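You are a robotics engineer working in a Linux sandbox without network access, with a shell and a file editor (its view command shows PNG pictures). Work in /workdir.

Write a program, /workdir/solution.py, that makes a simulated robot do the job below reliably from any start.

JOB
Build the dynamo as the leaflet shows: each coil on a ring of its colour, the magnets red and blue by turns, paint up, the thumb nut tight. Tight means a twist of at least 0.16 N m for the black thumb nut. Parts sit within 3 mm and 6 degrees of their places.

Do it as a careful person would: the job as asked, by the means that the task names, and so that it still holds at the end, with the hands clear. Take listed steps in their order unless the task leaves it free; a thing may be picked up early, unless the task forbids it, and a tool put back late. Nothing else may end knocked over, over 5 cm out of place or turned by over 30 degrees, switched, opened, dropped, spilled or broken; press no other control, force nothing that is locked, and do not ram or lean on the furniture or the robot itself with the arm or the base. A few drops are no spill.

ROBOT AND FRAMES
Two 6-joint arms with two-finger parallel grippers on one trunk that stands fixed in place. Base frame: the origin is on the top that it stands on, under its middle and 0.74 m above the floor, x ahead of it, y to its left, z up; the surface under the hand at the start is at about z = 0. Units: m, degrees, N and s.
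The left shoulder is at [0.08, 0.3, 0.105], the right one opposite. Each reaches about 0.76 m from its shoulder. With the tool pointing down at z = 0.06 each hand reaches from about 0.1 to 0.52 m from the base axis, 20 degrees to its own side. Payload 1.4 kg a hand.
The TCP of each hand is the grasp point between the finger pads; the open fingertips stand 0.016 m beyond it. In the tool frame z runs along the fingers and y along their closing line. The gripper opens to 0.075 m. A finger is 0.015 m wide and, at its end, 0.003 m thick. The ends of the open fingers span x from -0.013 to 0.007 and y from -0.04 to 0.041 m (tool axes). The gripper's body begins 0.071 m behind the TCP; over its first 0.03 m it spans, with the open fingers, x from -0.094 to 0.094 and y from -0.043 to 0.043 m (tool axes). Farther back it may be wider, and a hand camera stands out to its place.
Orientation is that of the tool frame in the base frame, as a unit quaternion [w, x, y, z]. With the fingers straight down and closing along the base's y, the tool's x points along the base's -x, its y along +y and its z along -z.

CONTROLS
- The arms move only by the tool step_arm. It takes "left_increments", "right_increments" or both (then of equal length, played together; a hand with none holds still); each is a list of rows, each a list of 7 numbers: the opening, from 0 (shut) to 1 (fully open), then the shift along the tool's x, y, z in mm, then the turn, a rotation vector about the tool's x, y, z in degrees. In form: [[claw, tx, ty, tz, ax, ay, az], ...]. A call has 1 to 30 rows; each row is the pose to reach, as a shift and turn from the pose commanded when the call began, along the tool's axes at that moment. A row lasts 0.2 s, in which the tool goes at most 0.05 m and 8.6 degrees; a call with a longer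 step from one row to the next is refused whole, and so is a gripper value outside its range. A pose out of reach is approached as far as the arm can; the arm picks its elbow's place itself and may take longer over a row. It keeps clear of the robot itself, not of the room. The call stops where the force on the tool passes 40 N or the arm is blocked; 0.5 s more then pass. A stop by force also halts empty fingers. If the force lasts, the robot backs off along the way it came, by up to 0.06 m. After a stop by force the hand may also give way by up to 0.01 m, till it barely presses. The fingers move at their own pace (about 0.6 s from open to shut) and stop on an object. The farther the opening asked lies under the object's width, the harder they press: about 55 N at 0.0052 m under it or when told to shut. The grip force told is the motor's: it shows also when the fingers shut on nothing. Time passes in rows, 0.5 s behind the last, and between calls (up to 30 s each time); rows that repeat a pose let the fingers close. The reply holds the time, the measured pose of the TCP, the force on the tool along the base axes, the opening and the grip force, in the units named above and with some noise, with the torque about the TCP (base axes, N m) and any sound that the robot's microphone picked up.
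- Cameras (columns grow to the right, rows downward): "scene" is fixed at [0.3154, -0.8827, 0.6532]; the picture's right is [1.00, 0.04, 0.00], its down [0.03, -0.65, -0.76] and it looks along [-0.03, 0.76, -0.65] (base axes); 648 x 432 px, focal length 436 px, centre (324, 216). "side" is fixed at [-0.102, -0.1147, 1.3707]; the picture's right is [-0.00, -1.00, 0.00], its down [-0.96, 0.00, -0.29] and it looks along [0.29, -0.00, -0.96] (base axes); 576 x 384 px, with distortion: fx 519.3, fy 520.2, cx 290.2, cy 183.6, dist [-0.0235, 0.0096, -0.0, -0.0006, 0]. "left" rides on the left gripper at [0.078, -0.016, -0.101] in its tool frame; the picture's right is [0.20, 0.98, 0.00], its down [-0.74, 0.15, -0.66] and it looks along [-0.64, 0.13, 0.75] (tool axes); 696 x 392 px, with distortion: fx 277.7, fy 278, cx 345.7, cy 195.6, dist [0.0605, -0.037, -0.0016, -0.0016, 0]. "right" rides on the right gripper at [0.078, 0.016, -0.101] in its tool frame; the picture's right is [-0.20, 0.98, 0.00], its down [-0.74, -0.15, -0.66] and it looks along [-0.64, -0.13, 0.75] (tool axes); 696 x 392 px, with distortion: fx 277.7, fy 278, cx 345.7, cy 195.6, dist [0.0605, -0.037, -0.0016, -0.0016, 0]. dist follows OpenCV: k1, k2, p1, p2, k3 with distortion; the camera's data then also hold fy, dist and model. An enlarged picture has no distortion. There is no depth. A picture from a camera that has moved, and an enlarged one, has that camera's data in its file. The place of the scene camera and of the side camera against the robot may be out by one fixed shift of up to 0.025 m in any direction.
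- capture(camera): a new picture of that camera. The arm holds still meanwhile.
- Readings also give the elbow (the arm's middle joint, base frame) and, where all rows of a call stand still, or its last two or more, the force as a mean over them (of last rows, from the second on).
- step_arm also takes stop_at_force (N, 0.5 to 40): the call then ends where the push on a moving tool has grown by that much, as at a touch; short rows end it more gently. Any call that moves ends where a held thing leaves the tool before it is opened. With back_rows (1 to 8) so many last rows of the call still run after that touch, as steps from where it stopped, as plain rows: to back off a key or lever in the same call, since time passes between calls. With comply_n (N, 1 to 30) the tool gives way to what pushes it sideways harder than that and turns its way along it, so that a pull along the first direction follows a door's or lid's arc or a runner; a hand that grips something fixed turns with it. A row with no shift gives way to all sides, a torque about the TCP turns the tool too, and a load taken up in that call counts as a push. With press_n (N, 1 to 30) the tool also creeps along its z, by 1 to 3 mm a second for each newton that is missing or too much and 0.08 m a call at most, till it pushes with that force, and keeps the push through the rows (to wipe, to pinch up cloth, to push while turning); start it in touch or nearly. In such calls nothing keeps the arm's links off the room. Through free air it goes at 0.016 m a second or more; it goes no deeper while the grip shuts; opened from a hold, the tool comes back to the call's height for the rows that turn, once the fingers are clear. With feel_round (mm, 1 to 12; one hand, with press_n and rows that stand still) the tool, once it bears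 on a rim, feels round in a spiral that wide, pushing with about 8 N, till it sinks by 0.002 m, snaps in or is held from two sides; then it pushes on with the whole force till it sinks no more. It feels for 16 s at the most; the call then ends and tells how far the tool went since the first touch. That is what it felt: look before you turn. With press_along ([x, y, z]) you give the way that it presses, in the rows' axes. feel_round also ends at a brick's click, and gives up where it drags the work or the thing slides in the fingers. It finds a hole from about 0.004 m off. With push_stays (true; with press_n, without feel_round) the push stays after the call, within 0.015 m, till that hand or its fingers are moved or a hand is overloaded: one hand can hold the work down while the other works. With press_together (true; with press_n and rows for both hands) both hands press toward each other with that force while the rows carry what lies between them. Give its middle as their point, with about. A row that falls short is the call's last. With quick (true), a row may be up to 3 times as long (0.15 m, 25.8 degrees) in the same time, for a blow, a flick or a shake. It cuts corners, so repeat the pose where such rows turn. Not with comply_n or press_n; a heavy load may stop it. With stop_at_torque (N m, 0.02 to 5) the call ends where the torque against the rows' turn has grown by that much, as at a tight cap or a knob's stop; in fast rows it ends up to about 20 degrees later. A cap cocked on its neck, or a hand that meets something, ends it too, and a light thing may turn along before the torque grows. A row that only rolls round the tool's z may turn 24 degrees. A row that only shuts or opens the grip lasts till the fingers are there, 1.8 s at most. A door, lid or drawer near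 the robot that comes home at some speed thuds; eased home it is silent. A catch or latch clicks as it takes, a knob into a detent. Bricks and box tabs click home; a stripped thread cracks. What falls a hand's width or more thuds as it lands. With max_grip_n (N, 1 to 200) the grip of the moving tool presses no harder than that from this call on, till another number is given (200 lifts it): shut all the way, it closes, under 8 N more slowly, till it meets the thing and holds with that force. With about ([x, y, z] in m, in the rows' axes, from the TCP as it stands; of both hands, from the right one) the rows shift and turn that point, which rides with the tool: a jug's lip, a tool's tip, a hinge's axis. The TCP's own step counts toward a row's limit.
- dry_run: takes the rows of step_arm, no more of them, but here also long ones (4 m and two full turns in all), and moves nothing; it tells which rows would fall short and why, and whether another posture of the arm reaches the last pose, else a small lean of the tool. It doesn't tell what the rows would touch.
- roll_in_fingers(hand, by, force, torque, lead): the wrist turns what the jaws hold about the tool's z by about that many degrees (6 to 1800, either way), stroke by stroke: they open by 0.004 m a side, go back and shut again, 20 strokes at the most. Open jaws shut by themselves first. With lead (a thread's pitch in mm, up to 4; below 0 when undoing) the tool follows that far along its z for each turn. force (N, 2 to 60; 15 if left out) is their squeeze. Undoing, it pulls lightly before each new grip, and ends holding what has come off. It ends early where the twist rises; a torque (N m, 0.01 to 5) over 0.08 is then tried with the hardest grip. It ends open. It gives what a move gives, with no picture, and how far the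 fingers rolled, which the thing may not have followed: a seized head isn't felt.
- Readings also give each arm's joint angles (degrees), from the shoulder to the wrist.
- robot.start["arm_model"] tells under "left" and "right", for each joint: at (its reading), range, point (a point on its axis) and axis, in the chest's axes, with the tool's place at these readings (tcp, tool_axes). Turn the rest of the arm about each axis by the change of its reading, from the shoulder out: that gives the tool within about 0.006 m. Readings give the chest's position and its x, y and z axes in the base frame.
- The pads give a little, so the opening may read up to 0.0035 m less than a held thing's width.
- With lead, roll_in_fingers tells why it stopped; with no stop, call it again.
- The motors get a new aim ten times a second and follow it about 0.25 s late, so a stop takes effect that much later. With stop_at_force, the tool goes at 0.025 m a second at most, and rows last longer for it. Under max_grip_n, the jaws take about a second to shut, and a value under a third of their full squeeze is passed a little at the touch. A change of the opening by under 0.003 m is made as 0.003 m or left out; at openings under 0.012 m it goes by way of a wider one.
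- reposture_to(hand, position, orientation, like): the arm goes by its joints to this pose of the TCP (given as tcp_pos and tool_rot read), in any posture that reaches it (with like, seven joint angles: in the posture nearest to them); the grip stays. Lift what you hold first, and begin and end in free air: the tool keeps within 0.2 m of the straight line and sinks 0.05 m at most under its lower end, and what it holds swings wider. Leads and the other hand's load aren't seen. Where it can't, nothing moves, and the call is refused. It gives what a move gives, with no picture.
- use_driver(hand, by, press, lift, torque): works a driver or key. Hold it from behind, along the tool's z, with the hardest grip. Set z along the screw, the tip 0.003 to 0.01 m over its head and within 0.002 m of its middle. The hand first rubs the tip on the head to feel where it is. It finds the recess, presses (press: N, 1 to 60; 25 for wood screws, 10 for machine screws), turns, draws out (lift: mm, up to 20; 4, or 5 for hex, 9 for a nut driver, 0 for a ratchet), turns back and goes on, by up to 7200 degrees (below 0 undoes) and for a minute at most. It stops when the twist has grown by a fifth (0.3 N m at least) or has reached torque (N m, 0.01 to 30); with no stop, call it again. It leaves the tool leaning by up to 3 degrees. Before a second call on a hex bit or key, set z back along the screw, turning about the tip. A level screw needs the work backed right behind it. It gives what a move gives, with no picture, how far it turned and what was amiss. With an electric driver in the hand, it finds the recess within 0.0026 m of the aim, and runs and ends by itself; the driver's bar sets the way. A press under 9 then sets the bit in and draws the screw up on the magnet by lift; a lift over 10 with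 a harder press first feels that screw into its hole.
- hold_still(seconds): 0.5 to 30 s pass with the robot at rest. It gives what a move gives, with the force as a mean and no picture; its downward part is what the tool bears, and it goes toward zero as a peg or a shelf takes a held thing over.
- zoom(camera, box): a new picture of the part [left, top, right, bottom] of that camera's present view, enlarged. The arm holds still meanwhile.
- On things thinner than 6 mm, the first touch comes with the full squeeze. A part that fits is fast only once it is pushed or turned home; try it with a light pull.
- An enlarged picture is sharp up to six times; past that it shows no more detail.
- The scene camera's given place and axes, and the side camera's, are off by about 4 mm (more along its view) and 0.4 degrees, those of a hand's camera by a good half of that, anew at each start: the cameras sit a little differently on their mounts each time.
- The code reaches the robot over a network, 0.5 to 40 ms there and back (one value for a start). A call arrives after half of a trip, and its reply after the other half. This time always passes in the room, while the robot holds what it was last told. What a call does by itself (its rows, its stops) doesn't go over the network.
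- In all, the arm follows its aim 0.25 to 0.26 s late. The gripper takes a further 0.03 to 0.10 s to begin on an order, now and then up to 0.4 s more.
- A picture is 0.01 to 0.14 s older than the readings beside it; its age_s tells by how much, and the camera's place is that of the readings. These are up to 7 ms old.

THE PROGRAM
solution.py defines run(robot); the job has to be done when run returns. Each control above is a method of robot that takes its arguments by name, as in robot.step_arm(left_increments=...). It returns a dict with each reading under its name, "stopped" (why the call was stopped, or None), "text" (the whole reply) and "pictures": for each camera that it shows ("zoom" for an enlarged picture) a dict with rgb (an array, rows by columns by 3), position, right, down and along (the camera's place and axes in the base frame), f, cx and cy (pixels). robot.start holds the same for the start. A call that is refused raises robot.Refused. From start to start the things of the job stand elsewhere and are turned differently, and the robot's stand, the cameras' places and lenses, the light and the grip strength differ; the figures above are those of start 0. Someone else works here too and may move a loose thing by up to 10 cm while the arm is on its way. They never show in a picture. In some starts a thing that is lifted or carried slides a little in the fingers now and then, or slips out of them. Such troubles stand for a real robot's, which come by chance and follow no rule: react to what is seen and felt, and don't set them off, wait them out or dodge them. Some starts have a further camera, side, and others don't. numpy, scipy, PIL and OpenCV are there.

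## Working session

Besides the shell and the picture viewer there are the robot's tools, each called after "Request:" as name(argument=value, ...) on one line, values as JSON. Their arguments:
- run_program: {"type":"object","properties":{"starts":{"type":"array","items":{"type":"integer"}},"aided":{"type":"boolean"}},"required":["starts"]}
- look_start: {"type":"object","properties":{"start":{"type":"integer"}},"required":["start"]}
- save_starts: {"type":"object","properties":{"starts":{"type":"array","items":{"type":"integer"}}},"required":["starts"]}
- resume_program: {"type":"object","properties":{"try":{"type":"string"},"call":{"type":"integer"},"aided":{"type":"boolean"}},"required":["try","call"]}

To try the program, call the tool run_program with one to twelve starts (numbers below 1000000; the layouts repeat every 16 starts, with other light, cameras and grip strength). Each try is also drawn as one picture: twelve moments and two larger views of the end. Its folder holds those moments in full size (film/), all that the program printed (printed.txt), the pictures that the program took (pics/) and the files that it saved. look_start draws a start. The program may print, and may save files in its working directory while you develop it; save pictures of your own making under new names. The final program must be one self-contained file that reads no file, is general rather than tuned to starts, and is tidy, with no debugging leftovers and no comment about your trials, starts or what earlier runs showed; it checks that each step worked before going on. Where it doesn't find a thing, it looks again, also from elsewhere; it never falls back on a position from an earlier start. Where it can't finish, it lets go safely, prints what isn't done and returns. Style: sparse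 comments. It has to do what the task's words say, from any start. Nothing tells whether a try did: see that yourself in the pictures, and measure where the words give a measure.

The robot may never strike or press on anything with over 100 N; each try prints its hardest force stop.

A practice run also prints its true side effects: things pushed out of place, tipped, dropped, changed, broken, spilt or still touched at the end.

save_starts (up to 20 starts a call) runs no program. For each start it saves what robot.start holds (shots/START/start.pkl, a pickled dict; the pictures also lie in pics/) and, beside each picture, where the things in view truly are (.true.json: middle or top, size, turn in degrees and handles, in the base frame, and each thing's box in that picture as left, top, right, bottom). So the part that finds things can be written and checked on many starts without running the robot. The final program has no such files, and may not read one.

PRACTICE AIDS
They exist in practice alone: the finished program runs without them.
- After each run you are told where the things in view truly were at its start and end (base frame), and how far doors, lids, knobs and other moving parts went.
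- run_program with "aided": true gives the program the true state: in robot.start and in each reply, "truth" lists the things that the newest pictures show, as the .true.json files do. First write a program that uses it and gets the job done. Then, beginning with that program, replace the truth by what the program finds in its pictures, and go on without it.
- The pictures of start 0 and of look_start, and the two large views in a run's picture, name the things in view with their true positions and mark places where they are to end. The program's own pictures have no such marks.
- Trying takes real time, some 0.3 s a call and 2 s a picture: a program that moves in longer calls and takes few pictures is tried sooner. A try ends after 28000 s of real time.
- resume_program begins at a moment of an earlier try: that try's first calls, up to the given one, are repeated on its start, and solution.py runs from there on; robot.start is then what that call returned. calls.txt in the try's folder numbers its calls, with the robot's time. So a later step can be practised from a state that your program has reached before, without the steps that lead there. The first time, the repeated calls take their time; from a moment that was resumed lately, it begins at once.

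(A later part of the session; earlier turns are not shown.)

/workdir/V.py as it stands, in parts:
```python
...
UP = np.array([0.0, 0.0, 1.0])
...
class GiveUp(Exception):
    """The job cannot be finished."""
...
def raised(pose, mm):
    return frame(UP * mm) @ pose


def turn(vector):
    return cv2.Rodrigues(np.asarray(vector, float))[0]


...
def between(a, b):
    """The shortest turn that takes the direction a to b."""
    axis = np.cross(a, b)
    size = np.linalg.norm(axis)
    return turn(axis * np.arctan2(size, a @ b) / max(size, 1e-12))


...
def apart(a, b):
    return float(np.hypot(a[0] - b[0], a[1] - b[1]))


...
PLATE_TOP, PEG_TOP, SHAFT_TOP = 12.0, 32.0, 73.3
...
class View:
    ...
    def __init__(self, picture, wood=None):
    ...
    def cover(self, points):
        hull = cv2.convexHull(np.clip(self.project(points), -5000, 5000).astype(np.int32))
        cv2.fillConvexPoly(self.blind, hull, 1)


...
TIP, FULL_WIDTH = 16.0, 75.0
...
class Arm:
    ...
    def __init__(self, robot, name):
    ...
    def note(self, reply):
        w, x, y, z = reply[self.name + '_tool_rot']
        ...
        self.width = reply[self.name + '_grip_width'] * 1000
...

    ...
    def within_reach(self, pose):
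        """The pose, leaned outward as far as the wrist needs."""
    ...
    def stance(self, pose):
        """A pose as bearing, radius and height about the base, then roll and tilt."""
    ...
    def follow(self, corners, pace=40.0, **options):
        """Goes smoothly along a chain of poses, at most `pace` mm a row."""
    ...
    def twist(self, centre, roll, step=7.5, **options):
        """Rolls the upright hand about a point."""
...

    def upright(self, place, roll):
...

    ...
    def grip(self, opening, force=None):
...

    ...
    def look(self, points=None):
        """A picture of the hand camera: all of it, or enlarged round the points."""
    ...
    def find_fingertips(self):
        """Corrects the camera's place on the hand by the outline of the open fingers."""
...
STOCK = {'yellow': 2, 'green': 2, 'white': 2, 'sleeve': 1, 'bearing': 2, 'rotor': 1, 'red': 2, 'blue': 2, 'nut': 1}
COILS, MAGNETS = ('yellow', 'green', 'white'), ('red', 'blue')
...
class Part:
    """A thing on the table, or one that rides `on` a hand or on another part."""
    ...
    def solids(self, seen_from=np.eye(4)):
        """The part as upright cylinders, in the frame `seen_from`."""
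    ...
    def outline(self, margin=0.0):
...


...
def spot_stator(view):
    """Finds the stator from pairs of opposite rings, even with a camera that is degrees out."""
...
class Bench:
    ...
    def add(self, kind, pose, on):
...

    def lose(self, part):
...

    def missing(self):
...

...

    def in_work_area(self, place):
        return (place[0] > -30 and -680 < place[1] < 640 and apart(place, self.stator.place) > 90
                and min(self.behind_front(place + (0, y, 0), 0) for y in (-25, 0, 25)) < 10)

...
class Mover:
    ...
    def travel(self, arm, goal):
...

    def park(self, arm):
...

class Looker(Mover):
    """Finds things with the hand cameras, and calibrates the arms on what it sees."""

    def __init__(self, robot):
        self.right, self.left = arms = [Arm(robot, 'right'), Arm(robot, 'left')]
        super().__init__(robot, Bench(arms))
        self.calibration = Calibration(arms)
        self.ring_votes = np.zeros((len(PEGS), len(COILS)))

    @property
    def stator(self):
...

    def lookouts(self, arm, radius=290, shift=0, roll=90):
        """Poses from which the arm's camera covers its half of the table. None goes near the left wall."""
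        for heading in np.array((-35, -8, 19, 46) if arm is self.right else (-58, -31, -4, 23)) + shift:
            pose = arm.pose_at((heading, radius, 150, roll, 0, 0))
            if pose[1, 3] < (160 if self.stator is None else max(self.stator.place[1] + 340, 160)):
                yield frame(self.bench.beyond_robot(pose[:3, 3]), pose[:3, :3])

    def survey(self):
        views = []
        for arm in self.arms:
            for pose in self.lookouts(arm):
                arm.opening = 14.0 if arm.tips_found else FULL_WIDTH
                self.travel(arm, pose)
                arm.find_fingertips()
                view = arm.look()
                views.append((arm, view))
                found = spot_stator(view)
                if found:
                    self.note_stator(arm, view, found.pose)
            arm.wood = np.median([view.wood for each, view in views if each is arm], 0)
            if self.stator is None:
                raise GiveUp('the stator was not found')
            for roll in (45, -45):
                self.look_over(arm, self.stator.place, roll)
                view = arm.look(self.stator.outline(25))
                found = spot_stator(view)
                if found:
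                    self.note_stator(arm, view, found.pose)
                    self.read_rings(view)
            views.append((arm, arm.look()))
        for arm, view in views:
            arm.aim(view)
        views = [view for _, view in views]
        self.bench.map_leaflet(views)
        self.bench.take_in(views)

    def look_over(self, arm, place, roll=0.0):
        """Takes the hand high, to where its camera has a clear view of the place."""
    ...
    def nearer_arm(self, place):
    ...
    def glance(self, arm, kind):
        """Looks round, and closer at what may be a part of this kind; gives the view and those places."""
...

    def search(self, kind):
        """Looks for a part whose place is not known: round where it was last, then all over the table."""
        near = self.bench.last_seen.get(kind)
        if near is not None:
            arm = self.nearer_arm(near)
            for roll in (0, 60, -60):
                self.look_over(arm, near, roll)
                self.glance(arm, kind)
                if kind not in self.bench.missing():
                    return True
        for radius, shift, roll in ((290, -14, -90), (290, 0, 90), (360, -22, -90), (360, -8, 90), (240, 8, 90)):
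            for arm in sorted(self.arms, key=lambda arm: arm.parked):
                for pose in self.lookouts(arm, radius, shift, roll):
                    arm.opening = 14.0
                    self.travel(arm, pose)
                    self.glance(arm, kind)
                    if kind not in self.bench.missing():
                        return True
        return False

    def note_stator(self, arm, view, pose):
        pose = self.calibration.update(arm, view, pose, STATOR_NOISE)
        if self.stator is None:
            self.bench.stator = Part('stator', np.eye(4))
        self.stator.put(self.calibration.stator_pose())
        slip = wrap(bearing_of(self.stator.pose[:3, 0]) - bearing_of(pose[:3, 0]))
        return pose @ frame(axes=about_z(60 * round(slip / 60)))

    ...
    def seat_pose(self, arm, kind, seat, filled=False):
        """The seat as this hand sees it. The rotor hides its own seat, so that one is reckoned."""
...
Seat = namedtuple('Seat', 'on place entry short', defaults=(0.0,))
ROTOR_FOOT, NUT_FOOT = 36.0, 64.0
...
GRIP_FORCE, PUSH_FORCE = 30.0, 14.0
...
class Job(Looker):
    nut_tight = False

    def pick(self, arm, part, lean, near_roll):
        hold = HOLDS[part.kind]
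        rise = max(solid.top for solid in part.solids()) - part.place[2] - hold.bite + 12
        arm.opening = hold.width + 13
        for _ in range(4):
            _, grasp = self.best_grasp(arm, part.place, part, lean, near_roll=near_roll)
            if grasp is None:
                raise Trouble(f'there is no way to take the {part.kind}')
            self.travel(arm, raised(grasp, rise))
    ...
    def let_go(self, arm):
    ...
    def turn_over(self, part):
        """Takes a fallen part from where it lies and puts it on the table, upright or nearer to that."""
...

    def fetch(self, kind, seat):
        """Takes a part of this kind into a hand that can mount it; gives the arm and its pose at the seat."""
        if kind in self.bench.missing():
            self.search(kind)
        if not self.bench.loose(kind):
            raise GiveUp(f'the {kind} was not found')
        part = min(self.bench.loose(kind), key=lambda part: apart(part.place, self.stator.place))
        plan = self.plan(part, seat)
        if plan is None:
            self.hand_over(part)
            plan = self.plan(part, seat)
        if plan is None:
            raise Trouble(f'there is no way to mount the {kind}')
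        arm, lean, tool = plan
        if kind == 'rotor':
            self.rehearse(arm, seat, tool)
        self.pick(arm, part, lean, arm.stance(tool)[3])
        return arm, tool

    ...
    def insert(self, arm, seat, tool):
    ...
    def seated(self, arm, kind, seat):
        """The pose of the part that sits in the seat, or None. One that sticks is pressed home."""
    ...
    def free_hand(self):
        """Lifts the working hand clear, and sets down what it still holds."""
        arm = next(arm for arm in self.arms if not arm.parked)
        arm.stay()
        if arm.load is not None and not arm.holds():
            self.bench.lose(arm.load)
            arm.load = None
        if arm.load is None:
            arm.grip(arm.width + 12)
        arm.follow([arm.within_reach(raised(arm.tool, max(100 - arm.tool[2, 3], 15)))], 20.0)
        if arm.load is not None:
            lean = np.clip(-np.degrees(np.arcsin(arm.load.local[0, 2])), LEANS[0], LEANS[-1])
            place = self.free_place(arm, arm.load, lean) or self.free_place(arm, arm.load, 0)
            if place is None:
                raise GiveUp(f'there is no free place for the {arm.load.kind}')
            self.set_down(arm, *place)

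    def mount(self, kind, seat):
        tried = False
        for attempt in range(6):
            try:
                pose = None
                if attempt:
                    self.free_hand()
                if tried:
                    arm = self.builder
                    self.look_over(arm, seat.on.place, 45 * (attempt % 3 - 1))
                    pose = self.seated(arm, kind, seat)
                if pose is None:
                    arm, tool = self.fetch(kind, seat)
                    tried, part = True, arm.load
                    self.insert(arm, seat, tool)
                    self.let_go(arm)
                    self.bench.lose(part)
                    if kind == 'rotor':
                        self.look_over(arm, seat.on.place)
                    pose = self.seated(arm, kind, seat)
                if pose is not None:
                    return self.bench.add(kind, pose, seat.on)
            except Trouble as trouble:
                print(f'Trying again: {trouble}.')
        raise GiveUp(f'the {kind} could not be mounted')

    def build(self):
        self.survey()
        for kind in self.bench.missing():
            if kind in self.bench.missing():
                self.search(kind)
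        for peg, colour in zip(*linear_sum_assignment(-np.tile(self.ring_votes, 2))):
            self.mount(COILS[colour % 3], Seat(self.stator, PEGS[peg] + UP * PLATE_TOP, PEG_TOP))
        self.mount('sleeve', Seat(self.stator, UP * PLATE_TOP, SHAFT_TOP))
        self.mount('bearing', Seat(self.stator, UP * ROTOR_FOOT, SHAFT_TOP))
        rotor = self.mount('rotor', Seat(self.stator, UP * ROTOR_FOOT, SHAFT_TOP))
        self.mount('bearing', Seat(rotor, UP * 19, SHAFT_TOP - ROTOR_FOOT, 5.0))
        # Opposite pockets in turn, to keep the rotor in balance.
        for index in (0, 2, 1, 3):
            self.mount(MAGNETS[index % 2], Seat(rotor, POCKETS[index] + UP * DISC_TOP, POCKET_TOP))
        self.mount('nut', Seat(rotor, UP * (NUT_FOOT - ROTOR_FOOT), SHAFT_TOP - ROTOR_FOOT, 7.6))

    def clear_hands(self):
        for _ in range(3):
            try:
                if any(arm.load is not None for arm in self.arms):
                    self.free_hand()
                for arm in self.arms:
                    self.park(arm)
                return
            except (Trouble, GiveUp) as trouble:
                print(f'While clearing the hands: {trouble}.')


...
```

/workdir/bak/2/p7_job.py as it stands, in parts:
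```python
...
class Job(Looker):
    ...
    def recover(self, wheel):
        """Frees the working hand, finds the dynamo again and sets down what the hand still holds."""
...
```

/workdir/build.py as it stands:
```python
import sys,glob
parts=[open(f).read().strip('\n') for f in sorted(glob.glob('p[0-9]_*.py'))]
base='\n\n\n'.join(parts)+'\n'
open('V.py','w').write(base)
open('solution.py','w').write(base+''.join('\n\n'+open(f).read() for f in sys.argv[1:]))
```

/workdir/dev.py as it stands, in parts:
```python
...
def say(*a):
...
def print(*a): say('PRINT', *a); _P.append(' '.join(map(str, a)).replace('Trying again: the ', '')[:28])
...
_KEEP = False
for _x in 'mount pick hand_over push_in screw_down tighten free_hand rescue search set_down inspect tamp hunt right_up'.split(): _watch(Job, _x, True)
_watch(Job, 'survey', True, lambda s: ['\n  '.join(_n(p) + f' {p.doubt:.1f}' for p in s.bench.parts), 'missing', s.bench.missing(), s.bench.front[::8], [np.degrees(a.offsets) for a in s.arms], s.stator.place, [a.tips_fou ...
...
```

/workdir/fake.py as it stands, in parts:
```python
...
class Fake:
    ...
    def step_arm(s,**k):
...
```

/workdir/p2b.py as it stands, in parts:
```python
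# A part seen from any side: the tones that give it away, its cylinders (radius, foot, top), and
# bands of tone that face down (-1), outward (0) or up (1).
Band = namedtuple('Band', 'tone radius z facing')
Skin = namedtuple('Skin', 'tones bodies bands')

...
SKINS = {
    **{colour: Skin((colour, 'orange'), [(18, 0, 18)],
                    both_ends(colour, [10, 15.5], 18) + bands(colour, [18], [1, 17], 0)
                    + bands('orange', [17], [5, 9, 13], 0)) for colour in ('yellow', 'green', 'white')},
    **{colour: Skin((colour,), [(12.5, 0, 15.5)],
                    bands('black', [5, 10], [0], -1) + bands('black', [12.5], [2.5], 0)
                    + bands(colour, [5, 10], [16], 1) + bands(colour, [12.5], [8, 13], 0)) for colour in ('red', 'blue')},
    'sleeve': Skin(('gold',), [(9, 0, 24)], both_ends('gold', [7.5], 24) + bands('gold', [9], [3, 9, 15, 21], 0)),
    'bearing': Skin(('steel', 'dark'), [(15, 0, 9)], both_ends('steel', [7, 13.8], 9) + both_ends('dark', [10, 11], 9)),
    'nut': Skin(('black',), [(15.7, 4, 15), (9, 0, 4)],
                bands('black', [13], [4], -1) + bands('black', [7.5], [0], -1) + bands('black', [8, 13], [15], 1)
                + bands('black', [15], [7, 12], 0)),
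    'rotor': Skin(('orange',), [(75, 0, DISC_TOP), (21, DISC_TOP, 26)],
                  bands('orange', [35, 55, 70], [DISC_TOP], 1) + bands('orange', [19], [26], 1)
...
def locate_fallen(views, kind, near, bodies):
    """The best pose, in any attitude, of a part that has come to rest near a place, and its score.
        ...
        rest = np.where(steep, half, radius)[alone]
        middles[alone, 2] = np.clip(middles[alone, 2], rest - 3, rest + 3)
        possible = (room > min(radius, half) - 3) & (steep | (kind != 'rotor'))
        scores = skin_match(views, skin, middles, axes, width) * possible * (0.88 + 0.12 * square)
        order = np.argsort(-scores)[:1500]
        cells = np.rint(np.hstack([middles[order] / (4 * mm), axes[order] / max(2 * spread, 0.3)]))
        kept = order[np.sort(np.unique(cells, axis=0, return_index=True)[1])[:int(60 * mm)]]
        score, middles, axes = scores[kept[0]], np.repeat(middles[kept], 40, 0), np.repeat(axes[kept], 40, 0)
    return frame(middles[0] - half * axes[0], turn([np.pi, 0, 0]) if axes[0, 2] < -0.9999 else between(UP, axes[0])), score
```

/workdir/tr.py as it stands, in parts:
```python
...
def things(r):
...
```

View /workdir/v/a.png

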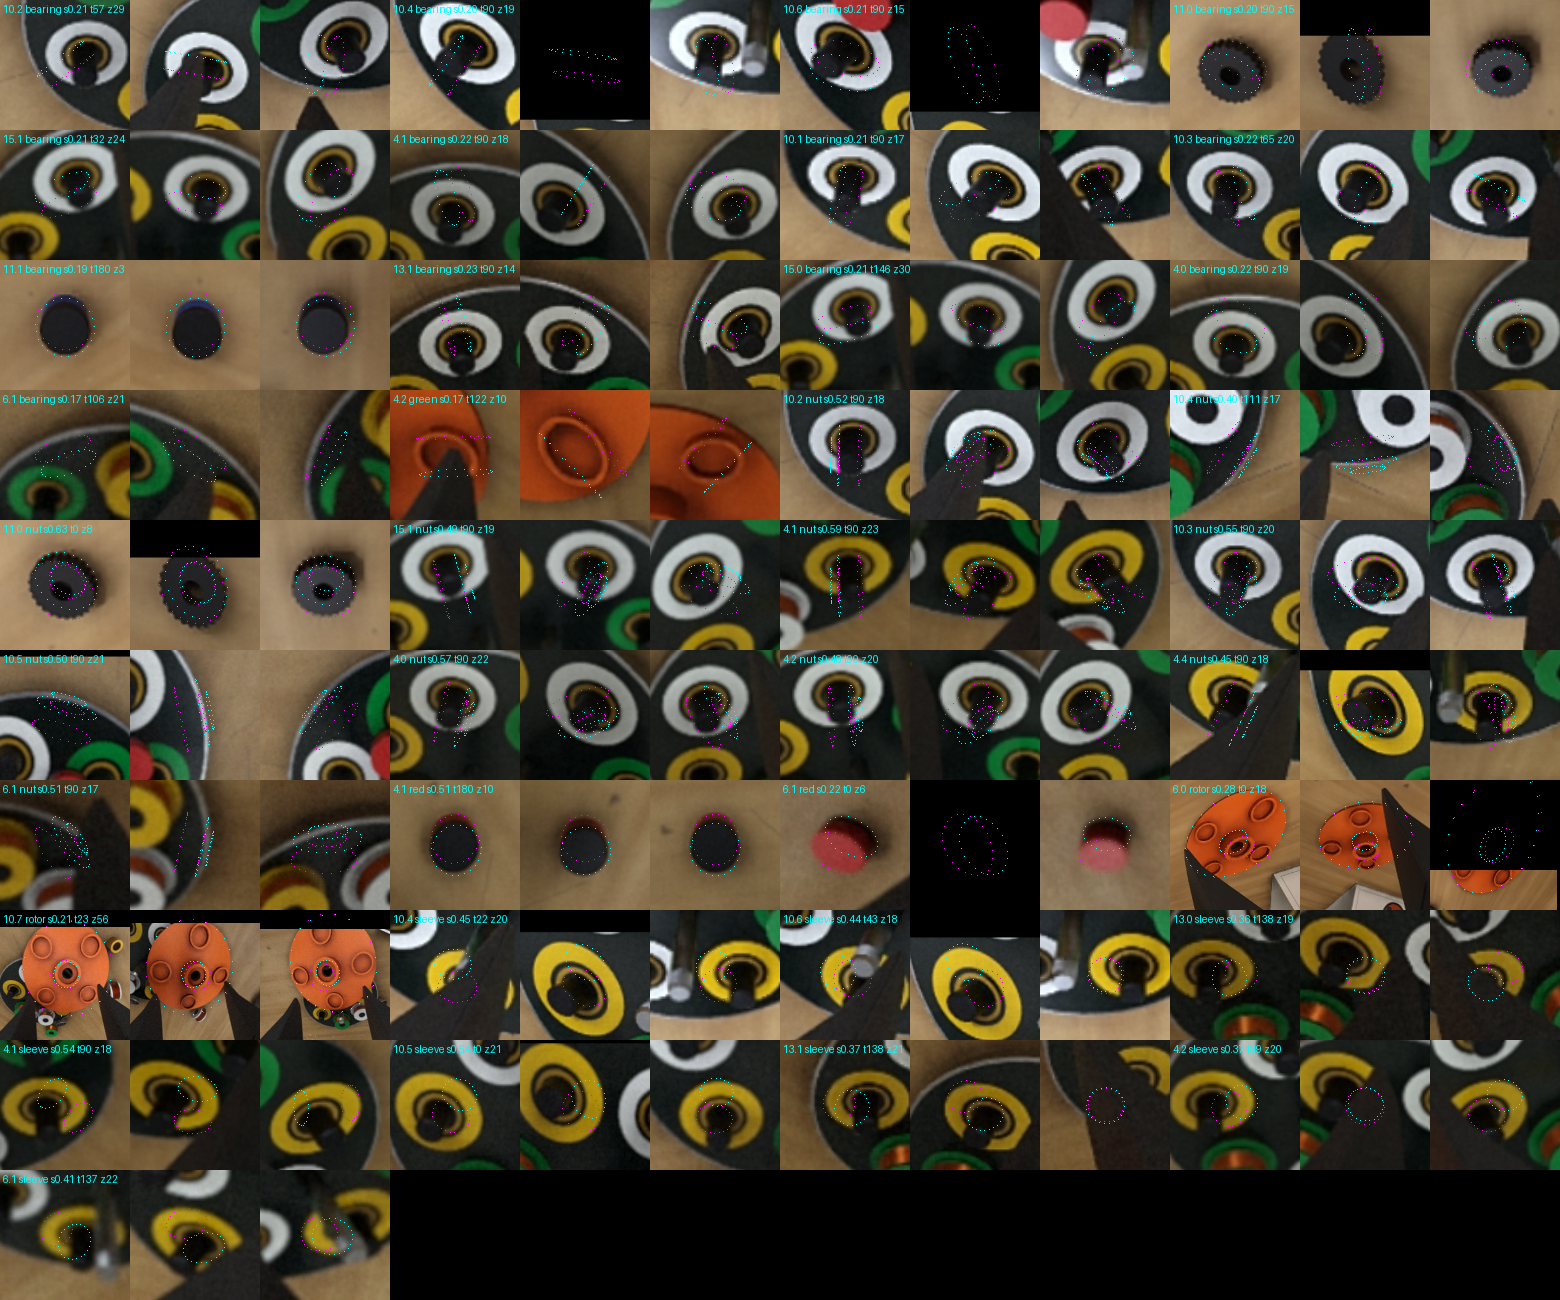

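```bash
cd /workdir && ls runs | grep 013 && for r in runs/013_start{2,8,13}*; do echo $r; grep -n "stop_at_torque" $r/log.txt | tail -4 | cut -c1-330; done; ls runs/013_start2*; tail -c 1500 runs/013_start2/printed.txt; cat lg.sh
```

```text
013_start1
013_start19
013_start2
013_start27
013_start28
013_start29
013_start30
013_start4
013_start5
013_start7
013_start8
013_start9
runs/013_start2
502:[483]     step l 22 [  0.    -1.96   4.67   3.44  -0.58   0.66 160.26] {'stop_at_torque': 0.08} -> [254.   49.4  85.4] F [ 1.4 -4.3  3.4] w 30.9 T [0.15 0.09 0.1 ] t 592.5  
508:[489]     step l 22 [  0.    -1.92   4.89   3.44  -0.74   0.96 160.25] {'stop_at_torque': 0.08} -> [253.5  49.5  85.9] F [ 2.9 -3.   1.5] w 30.6 T [0.16 0.15 0.09] t 607.3  
514:[495]     step l 22 [  0.    -2.15   4.49   4.1   -0.6    0.67 160.37] {'stop_at_torque': 0.08} -> [254.1  49.7  86.1] F [-0.9  1.2  0. ] w 31.3 T [ 0.01  0.05 -0.08] t 622.2 stopped in row 22 (left hand): the torque grew by the amount asked; the commanded pose is now the measured one 
520:[501]     step l 28 [ 0.    1.06  1.45  1.51 -0.06  0.11 41.98] {'stop_at_torque': 0.25} -> [251.3  46.9  88.7] F [ 0.2  0.2 -1.1] w 30.9 T [ 0.03 -0.01 -0.07] t 633.4 stopped in row 11 (left hand): the torque grew by the amount asked; the commanded pose is now the measured one 
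runs/013_start27
520:[441]     step r 22 [  0.    -3.17   4.77   0.16  -1.16  -0.31 160.26] {'stop_at_torque': 0.08} -> [ 303.8 -115.1   86.2] F [2.1 1.9 0.3] w 30.8 T [-0.07  0.02  0.07] t 614.1  
526:[447]     step r 22 [  0.    -2.63   5.24  -0.73  -0.62  -0.13 160.43] {'stop_at_torque': 0.08} -> [ 304.5 -116.2   86.5] F [-1.9  1.1 -1.2] w 30.6 T [-0.01  0.    0.12] t 629.4  
532:[453]     step r 22 [  0.    -3.01   4.41   0.27  -0.57  -0.02 160.31] {'stop_at_torque': 0.08} -> [ 309.6 -114.8   88.2] F [1.  0.7 1.5] w 31.0 T [-0.04  0.   -0.02] t 639.3 stopped in row 3 (right hand): the torque grew by the amount asked; the commanded pose is now the measured one 
538:[459]     step r 28 [ 0.    0.41  1.96 -0.39 -0.18 -0.3  41.85] {'stop_at_torque': 0.25} -> [ 307.  -118.    87.7] F [1.1 2.1 0.8] w 30.8 T [-0.02 -0.03  0.01] t 650.8 stopped in row 18 (right hand): the torque grew by the amount asked; the commanded pose is now the measured one 
runs/013_start28
554:[488]     step r 22 [  0.     1.18  -1.95  -1.27   0.5   -0.35 160.08] {'stop_at_torque': 0.08} -> [ 303.5 -107.8   88.4] F [2.9 2.  0.7] w 31.3 T [-0.03 -0.05  0.07] t 624.0  
560:[494]     step r 22 [  0.     1.08  -2.15  -2.21   0.46  -0.51 160.38] {'stop_at_torque': 0.08} -> [ 303.1 -107.9   88.6] F [ 2.2  3.2 -1.3] w 30.7 T [-0.06 -0.04  0.11] t 639.0  
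566:[500]     step r 22 [  0.    -0.49  -1.97  -1.     0.18  -0.78 160.21] {'stop_at_torque': 0.08} -> [ 300.1 -106.9   88.2] F [1.3 2.5 3.4] w 30.7 T [ 0.1  -0.11 -0.09] t 648.7 stopped in row 3 (right hand): the torque grew by the amount asked; the commanded pose is now the measured one 
572:[506]     step r 28 [ 0.   -0.49 -0.26 -0.18 -0.16 -0.31 41.91] {'stop_at_torque': 0.25} -> [ 299.9 -108.5   87.6] F [-2.2 -0.9 -0.3] w 30.2 T [ 0.02 -0.03 -0.13] t 661.2 stopped in row 17 (right hand): the torque grew by the amount asked; the commanded pose is now the measured one 
runs/013_start29
470:[404]     step r 22 [  0.    -1.14   4.19   1.27  -0.19   0.59 160.12] {'stop_at_torque': 0.08} -> [302.1 -11.2  87.3] F [2.6 3.3 2.7] w 30.7 T [0.09 0.04 0.05] t 548.1  
476:[410]     step r 22 [  0.    -1.1    4.07   0.87  -0.23   0.44 160.21] {'stop_at_torque': 0.08} -> [302.4 -11.5  86.2] F [4.1 4.4 0.9] w 31.4 T [-0.08  0.11  0.05] t 564.5  
482:[416]     step r 22 [  0.    -1.41   4.19   0.93  -0.14   0.73 160.32] {'stop_at_torque': 0.08} -> [303.1 -11.6  86.5] F [-3.8 -3.6  0. ] w 31.1 T [-0.09  0.01 -0.05] t 580.5 stopped in row 22 (right hand): the torque grew by the amount asked; the commanded pose is now the measured one 
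488:[422]     step r 29 [ 0.    0.36  1.56 -0.07 -0.27 -0.19 42.48] {'stop_at_torque': 0.25} -> [305.6 -13.6  87. ] F [3.1 4.1 2.5] w 30.3 T [-0.07  0.04 -0.12] t 591.2 stopped in row 11 (right hand): the torque grew by the amount asked; the commanded pose is now the measured one 
runs/013_start8
500:[454]     step r 22 [  0.     2.04   0.16  -0.08   1.18  -0.08 160.22] {'stop_at_torque': 0.08} -> [296.3  -1.5  91.2] F [3.1 3.4 4.9] w 30.8 T [-0.13  0.    0.06] t 573.2  
506:[460]     step r 22 [  0.     0.93   0.65  -1.41   0.97  -0.17 160.46] {'stop_at_torque': 0.08} -> [296.6  -1.9  90.5] F [-2.3 -2.  -3.8] w 30.8 T [-0.07  0.04  0.03] t 587.7  
512:[466]     step r 22 [  0.     1.76   0.32  -1.55   1.11  -0.39 160.12] {'stop_at_torque': 0.08} -> [296.6  -2.1  90.6] F [-2.2 -1.2  0.6] w 31.3 T [ 0.06  0.   -0.03] t 602.5 stopped in row 22 (right hand): the torque grew by the amount asked; the commanded pose is now the measured one 
518:[472]     step r 29 [ 0.   -0.77 -0.24 -0.04 -0.06 -0.09 42.29] {'stop_at_torque': 0.25} -> [295.   -4.4  88.9] F [-1.  -0.8 -0.5] w 31.1 T [-0.1  -0.01 -0.03] t 615.0 stopped in row 12 (right hand): the torque grew by the amount asked; the commanded pose is now the measured one 
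runs/013_start13*
runs/013_start2:
calls.txt
film
film.png
log.txt
pics
printed.txt
rec.pkl
solution.py

runs/013_start27:
calls.txt
film
film.png
log.txt
pics
printed.txt
rec.pkl
solution.py

runs/013_start28:
calls.txt
film
film.png
log.txt
pics
printed.txt
rec.pkl
solution.py

runs/013_start29:
calls.txt
film
film.png
log.txt
pics
printed.txt
rec.pkl
solution.py
bearing is not where it was.|The dynamo is built.
#!/bin/bash
# lg.sh run from to [pattern]
awk -F'[][]' -v a=${2:-0} -v b=${3:-99999} '/^\[/{n=$2} n>=a && n<=b' runs/$1/log.txt | sed 's/right joints allow.*//; s/left joints allow.*//; s/  */ /g; s/\[ /[/g' | grep -E "${4:-.}" | grep -vE '^ *(File|~|\^)' | cut -c1-${W:-210}grep: runs/013_start13*/log.txt: No such file or directory
```

```bash
cd /workdir && python3 - <<'E'
b=open('p2b.py').read()
b=b.replace("""# A part seen from any side: the tones that give it away, its cylinders (radius, foot, top), and
# bands of tone that face down (-1), outward (0) or up (1).""","""# A part seen from any side: the tones that give it away, the least score of a true match, its
# cylinders (radius, foot, top), and bands of tone that face down (-1), outward (0) or up (1).""")
b=b.replace("'tones bodies bands'","'tones least bodies bands'")
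b=b.replace("Skin((colour, 'orange'), [","Skin((colour, 'orange'), 0.21, [").replace("Skin((colour,), [","Skin((colour,), 0.3, [")
b=b.replace("Skin(('gold',), [","Skin(('gold',), 0.42, [").replace("Skin(('steel', 'dark'), [","Skin(('steel', 'dark'), 0.32, [").replace("Skin(('black',), [","Skin(('black',), 0.53, [").replace("Skin(('orange',), [","Skin(('orange',), 0.2, [")
s=open('p2_vis.py').read().rstrip('\n')+'\n\n\n'+b
open('p2_vis.py','w').write(s)

s=open('p1_geo.py').read()
s=s.replace('''    size = np.linalg.norm(axis)
    return turn(axis * np.arctan2(size, a @ b) / max(size, 1e-12))
''','''    size = np.linalg.norm(axis)
    return turn((axis / size if size > 1e-9 else np.array([1.0, 0, 0])) * np.arctan2(size, a @ b))
''')
open('p1_geo.py','w').write(s)
s=open('p2_vis.py').read()
s=s.replace("turn([np.pi, 0, 0]) if axes[0, 2] < -0.9999 else between(UP, axes[0])","between(UP, axes[0])")
open('p2_vis.py','w').write(s)

s=open('p4_bench.py').read()
s=s.replace('''    def in_work_area(self, place):
''','''    def spot_fallen(self, views, kind, near):
        """A part of this kind that lies near the place, on the table or on other things."""
        for view in views:
            for part in self.parts:
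                if part.kind != 'rotor':
                    view.cover(part.outline(4))
        bodies = np.array([part.solids()[0] for part in self.parts + [self.stator]])
        pose, score = locate_fallen(views, kind, near * (1, 1, 0), bodies)
        part = Part(kind, pose)
        if score > SKINS[kind].least and (self.in_work_area(part.middle) or apart(part.middle, self.stator.place) < 95):
            return part
        return None

    def in_work_area(self, place):
''')
open('p4_bench.py','w').write(s)

s=open('p6_look.py').read()
s=s.replace('''

class Looker(Mover):''','''
# Rounds of looks over the table: how far out the hand is, a shift of its headings, and its roll.
SWEEPS = ((290, -14, -90), (290, 0, 90), (360, -22, -90), (360, -8, 90), (240, 8, 90))


class Looker(Mover):''')
s=s.replace("def lookouts(self, arm, radius=290, shift=0, roll=90):","def lookouts(self, arm, radius, shift, roll):")
a=s.index("            for pose in self.lookouts(arm):"); b=s.index("            for roll in (45, -45):")
s=s[:a]+'''            for sweep in SWEEPS[1:] + SWEEPS[:1]:
                for pose in self.lookouts(arm, *sweep):
                    arm.opening = 14.0 if arm.tips_found else FULL_WIDTH
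                    self.travel(arm, pose)
                    arm.find_fingertips()
                    view = arm.look()
                    views.append((arm, view))
                    found = spot_stator(view)
                    if found:
                        self.note_stator(arm, view, found.pose)
                if self.stator is not None:
                    break
            else:
                raise GiveUp('the stator was not found')
            arm.wood = np.median([view.wood for each, view in views if each is arm], 0)
'''+s[b:]
a=s.index("    def search(self, kind):"); b=s.index("    def note_stator")
s=s[:a]+'''    def clues(self, kind):
        """Places where a missing part may be: where it was last, then wherever its colour shows."""
        if kind in self.bench.last_seen:
            yield self.bench.last_seen[kind]
        places = []
        for sweep in SWEEPS:
            done = len(places)
            for arm in sorted(self.arms, key=lambda arm: arm.parked):
                for pose in self.lookouts(arm, *sweep):
                    arm.opening = 14.0
                    self.travel(arm, pose)
                    for place in self.glance(arm, kind)[1]:
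                        if all(apart(place, other) > 45 for other in places):
                            places.append(place)
                    if kind not in self.bench.missing():
                        return
            yield from places[done:]
        yield self.stator.place

    def examine(self, kind, near):
        """Looks at a place from three sides, till the part is seen standing; else gives one that has fallen."""
        for _ in range(2):
            arm, views = self.nearer_arm(near), []
            for roll in (0, 60, -60):
                self.look_over(arm, near, roll)
                views.append(self.glance(arm, kind)[0])
                if kind not in self.bench.missing():
                    return None
            fallen = self.bench.spot_fallen(views, kind, near)
            if fallen is None or apart(fallen.middle, near) < 30:
                break
            near = fallen.middle
        return fallen

'''+s[b:]
open('p6_look.py','w').write(s)

s=open('p7_job.py').read()
s=s.replace('''    def fetch(self, kind, seat):
        """Takes a part of this kind into a hand that can mount it; gives the arm and its pose at the seat."""
        if kind in self.bench.missing():
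            self.search(kind)
''','''    def recover(self, kind):
        """Searches for a missing part, and stands it up if it has fallen."""
        while kind in self.bench.missing():
            for place in self.clues(kind):
                fallen = self.examine(kind, place)
                if kind not in self.bench.missing():
                    return
                if fallen and self.worth_a_try(fallen):
                    self.turn_over(fallen)
                    break
            else:
                return

    def worth_a_try(self, fallen):
        tries = [place for kind, place in self.rescues if kind == fallen.kind]
        self.rescues.append((fallen.kind, fallen.middle))
        return len(tries) < 12 and sum(apart(place, fallen.middle) < 4 for place in tries) < 2

    def fetch(self, kind, seat):
        """Takes a part of this kind into a hand that can mount it; gives the arm and its pose at the seat."""
        self.recover(kind)
''')
s=s.replace('''    nut_tight = False

''','''    def __init__(self, robot):
        super().__init__(robot)
        self.rescues = []
        self.nut_tight = False

''')
a=s.index("    def mount(self, kind, seat):"); b=s.index("        for peg, colour in zip(")
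s=s[:a]+'''    def mount(self, kind, seat):
        tried = False
        for attempt in range(8):
            try:
                pose = None
                if attempt:
                    self.free_hand()
                if tried:
                    arm = self.builder
                    self.look_over(arm, seat.on.place, 45 * (attempt % 3 - 1))
                    pose = self.seated(arm, kind, seat)
                if pose is None:
                    arm, tool = self.fetch(kind, seat)
                    tried, part = True, arm.load
                    self.insert(arm, seat, tool)
                    self.let_go(arm)
                    self.bench.lose(part)
                    if kind == 'rotor':
                        self.look_over(arm, seat.on.place)
                    pose = self.seated(arm, kind, seat)
                if pose is not None:
                    return self.bench.add(kind, pose, seat.on)
            except Trouble as trouble:
                print(f'Trying again: {trouble}.')
        raise GiveUp(f'the {kind} could not be mounted')

    def persist(self, step, *arguments):
        for attempt in range(3):
            try:
                if attempt:
                    self.free_hand()
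                return step(*arguments)
            except Trouble as trouble:
                print(f'Trying again: {trouble}.')
        raise GiveUp('the arms do not get about')

    def build(self):
        self.persist(self.survey)
        for kind in STOCK:
            self.persist(self.recover, kind)
'''+s[b:]
a=s.index("    def clear_hands(self):")
s=s[:a]+'''    def left_to_do(self):
        mounted = [part.kind for part in self.bench.parts if isinstance(part.on, Part)]
        return ', '.join(f'{count - mounted.count(kind)} {kind}' + ' coil' * (kind in COILS) + ' magnet' * (kind in MAGNETS)
                         for kind, count in STOCK.items() if mounted.count(kind) < count)

    def clear_hands(self):
        for attempt in range(3):
            try:
                if attempt or self.left_to_do():
                    self.free_hand()
                for arm in self.arms:
                    self.park(arm)
                return
            except (Trouble, GiveUp) as trouble:
                print(f'While clearing the hands: {trouble}.')


def run(robot):
    job = Job(robot)
    try:
        job.build()
        print('The dynamo is built.')
    except GiveUp as reason:
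        print(f'Not finished, as {reason}. Not mounted: {job.left_to_do()}.')
    finally:
        job.clear_hands()
'''
s=s.replace("""        arm = next(arm for arm in self.arms if not arm.parked)
""","""        arm = min(self.arms, key=lambda arm: arm.parked)
""")
open('p7_job.py','w').write(s)
E
rm p2b.py; sed -i "s/^from V import \*; exec.*/from V import */" t17.py; sed -i "s/ search set_down inspect tamp hunt right_up/ examine set_down tamp turn_over/" dev.py; python3 build.py dev.py; python3 -m pyflakes V.py 2>&1 | head; cat fake.py | head -60; grep -n "between(" p*.py
```

```text
python3.13: No module named pyflakes
# kinematic stand-in (no pictures) to catch coding errors in planning
from V import *
import V,pickle,sys,time
from truth import truth
np.set_printoptions(precision=1,suppress=True,linewidth=200)
class Fake:
    def __init__(s,n): s.start=pickle.load(open(f'shots/{n}/start.pkl','rb')); s.r=dict(s.start); s.rows=0
    def step_arm(s,**k):
        h='left' if 'left_increments' in k else 'right'; rows=np.array(k[h+'_increments']); assert len(rows)<=30
        w,x,y,z=s.r[h+'_tool_rot']; T=frame(np.array(s.r[h+'_tcp_pos'])*1000,Rotation.from_quat([x,y,z,w]).as_matrix()); prev=np.eye(4)
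        for r in rows:
            P=frame(r[1:4],turn(np.radians(r[4:]))); D=inverse(prev)@P; prev=P
            assert np.linalg.norm(D[:3,3])<50 and np.degrees(np.linalg.norm(turn_of(D)))<8.6 and 0<=r[0]<=1
            W=apply(T@P,hand_points(round(max(r[0]*75,s.held*1000)))); a=np.clip(((W[:,0]-s.leaf[0])*.58+W[:,2]*.81),0,326); Q=np.stack([s.leaf[0]+a*.58,np.clip(W[:,1],s.leaf[1]-210,s.leaf[1]+210),a*.81],1)
            s.clear=min(s.clear,(round(np.linalg.norm(W-Q,axis=1).min()),s.what))
        T=T@P; q=Rotation.from_matrix(T[:3,:3]).as_quat(); s.r=dict(s.r); s.rows+=len(rows)+2.5
        s.r[h+'_tcp_pos']=T[:3,3]/1000; s.r[h+'_tool_rot']=[q[3],*q[:3]]; s.r[h+'_grip_width']=max(r[0]*.075,s.held); s.n+='stop_at_torque' in k; s.r['stopped']='torque' if 'stop_at_torque' in k and s.n>13 else None; return s.r
    held=n=0
    class Refused(Exception): pass
    def dry_run(s,**k): return {'text':''}
    def roll_in_fingers(s,**k): return s.r
LEAF={0:(515,-105),1:(523,-154),2:(470,132),3:(514,-111),4:(530,40),5:(516,130),6:(523,35),7:(466,-26),8:(509,-77),9:(474,-114),10:(500,-15),11:(509,-90),12:(508,-89),13:(513,61),14:(525,-35),15:(520,-40)}
STAT={2:(253,40),8:(303,-10),9:(253,-110),13:(303,-10)}
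for n in map(int,sys.argv[1:]):
    R=Fake(n); J=Job(R); T=truth(n); t0=time.time()
    if n==1: T.append(('white',286,-57))
    S=[t[1:] for t in T if t[0]=='stator'] or [STAT[n]]
    J.bench.stator=Part('stator',frame((*S[0],0))); J.bench.parts=[Part(k,frame((x,y,0))) for k,x,y in T if k in STOCK]
    lx,ly=LEAF[n]; J.bench.front[:]=lx+190; J.bench.front[abs(MAP_Y-ly)<214]=lx; R.leaf=(lx,ly); R.clear=(999,); R.what=''
    J.survey=lambda:None; J.ring_votes=np.eye(3)[[1,2,0,1,2,0]]; J.right.tips_found=J.left.tips_found=True
    def cl(a,p): R.held=HOLDS[p.kind].width/1000; return True
    J.close_look=cl; J.look_in_hand=lambda a:None; J.sight=lambda a,p,*r:p.pose; J.see_in_seat=lambda *a:np.eye(4)
    out=[]; pk=J.pick
    def pick(a,p,lean,roll): out.append(f'{p.kind[:3]}:{a.name[0]}{lean}'); R.what=f'{p.kind}{p.place[:2].round()}'; pk(a,p,lean,roll)
    J.pick=pick
    try: J.build(); J.clear_hands()
    except (GiveUp,Trouble) as e: out.append(repr(e))
    print(n,R.clear,f'{time.time()-t0:.0f}s sim {R.rows*.2:.0f}s',' '.join(out))
p1_geo.py:47:def between(a, b):
p2_vis.py:483:    return frame(middles[0] - half * axes[0], between(UP, axes[0])), score
p3_arm.py:123:        tilt = between(UP, axes[:, 2])
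p4_bench.py:147:            tilt = turn_of(between(UP, pose[:3, 2]))
p5_move.py:29:    axes = between(tool[:3, :3] @ part.local[:3, 2], goal[:3, 2]) @ tool[:3, :3]
p7_job.py:227:        axes = between(arm.tool[:3, 2], -UP) @ arm.tool[:3, :3]
```

```bash
cd /workdir && cat > x_torque.py <<'E'
# dev: measure the nut's torque-angle curve after the build
_b0 = Job.build
def _b1(J):
    _b0(J)
    arm = min(J.arms, key=lambda a: a.parked)
    nut = [p for p in J.bench.parts if p.kind == 'nut'][0]; rotor = nut.on
    seat = Seat(rotor, UP * (NUT_FOOT - ROTOR_FOOT), SHAFT_TOP - ROTOR_FOOT, 7.6)
    centre = J.seat_pose(arm, 'nut', seat, True)[:3, 3] + UP * (TIP + 6)
    arm.twist(np.append(centre[:2], arm.tool[2, 3]), 0)
    centre = J.seat_pose(arm, 'nut', seat, True)[:3, 3] + UP * (TIP + 6)
    way = 1 if int(J.stator.place[0] * 1000) % 2 else -1
    def curve(tag, n):
        out = []
        for k in range(n):
            row = [arm.opening / FULL_WIDTH, 0, 0, 0, 0, 0, 2.0 * way]
            r = J.robot.step_arm(**{arm.name + '_increments': [row] * 3}); arm.note(r)
            out.append(f"{arm.stance(arm.tool)[3]:.1f}:{r[arm.name + '_wrist_torque'][2]:.2f}")
        say('CURVE', tag, 'tighten' if way > 0 else 'undo', ' '.join(out))
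    curve('air', 5)
    arm.twist(np.append(centre[:2], arm.tool[2, 3]), 0)
    arm.follow([arm.upright(centre, 0)], 10.0, stop_at_force=PUSH_FORCE)
    arm.grip(0.0, 60)
    curve('nut', 16)
    arm.grip(43.0)
    arm.follow([arm.within_reach(raised(arm.tool, 32))], 20.0)
Job.build = _b1
E
sed -i "s/J.survey=lambda:None;/J.survey=lambda:None; J.recover=lambda k:None;/" fake.py; python3 build.py && OMP_NUM_THREADS=1 python3 fake.py 0 5 && python3 build.py dev.py x_torque.py
```

```text
0 (30, 'yellow[455.  11.]') 3s sim 412s gre:r0 whi:r0 yel:r0 gre:l0 whi:l16 yel:r0 sle:l16 bea:r0 rot:r0 bea:l0 bea:r0 red:r0 red:r0 blu:r0 blu:r0 nut:r0
5 (17, 'sleeve[526. 369.]') 3s sim 416s gre:l0 whi:l0 yel:l0 gre:l0 whi:l0 yel:l0 sle:l0 bea:l0 rot:r16 bea:l0 red:l0 red:l0 blu:l0 blu:r0 nut:r0 nut:l0
```

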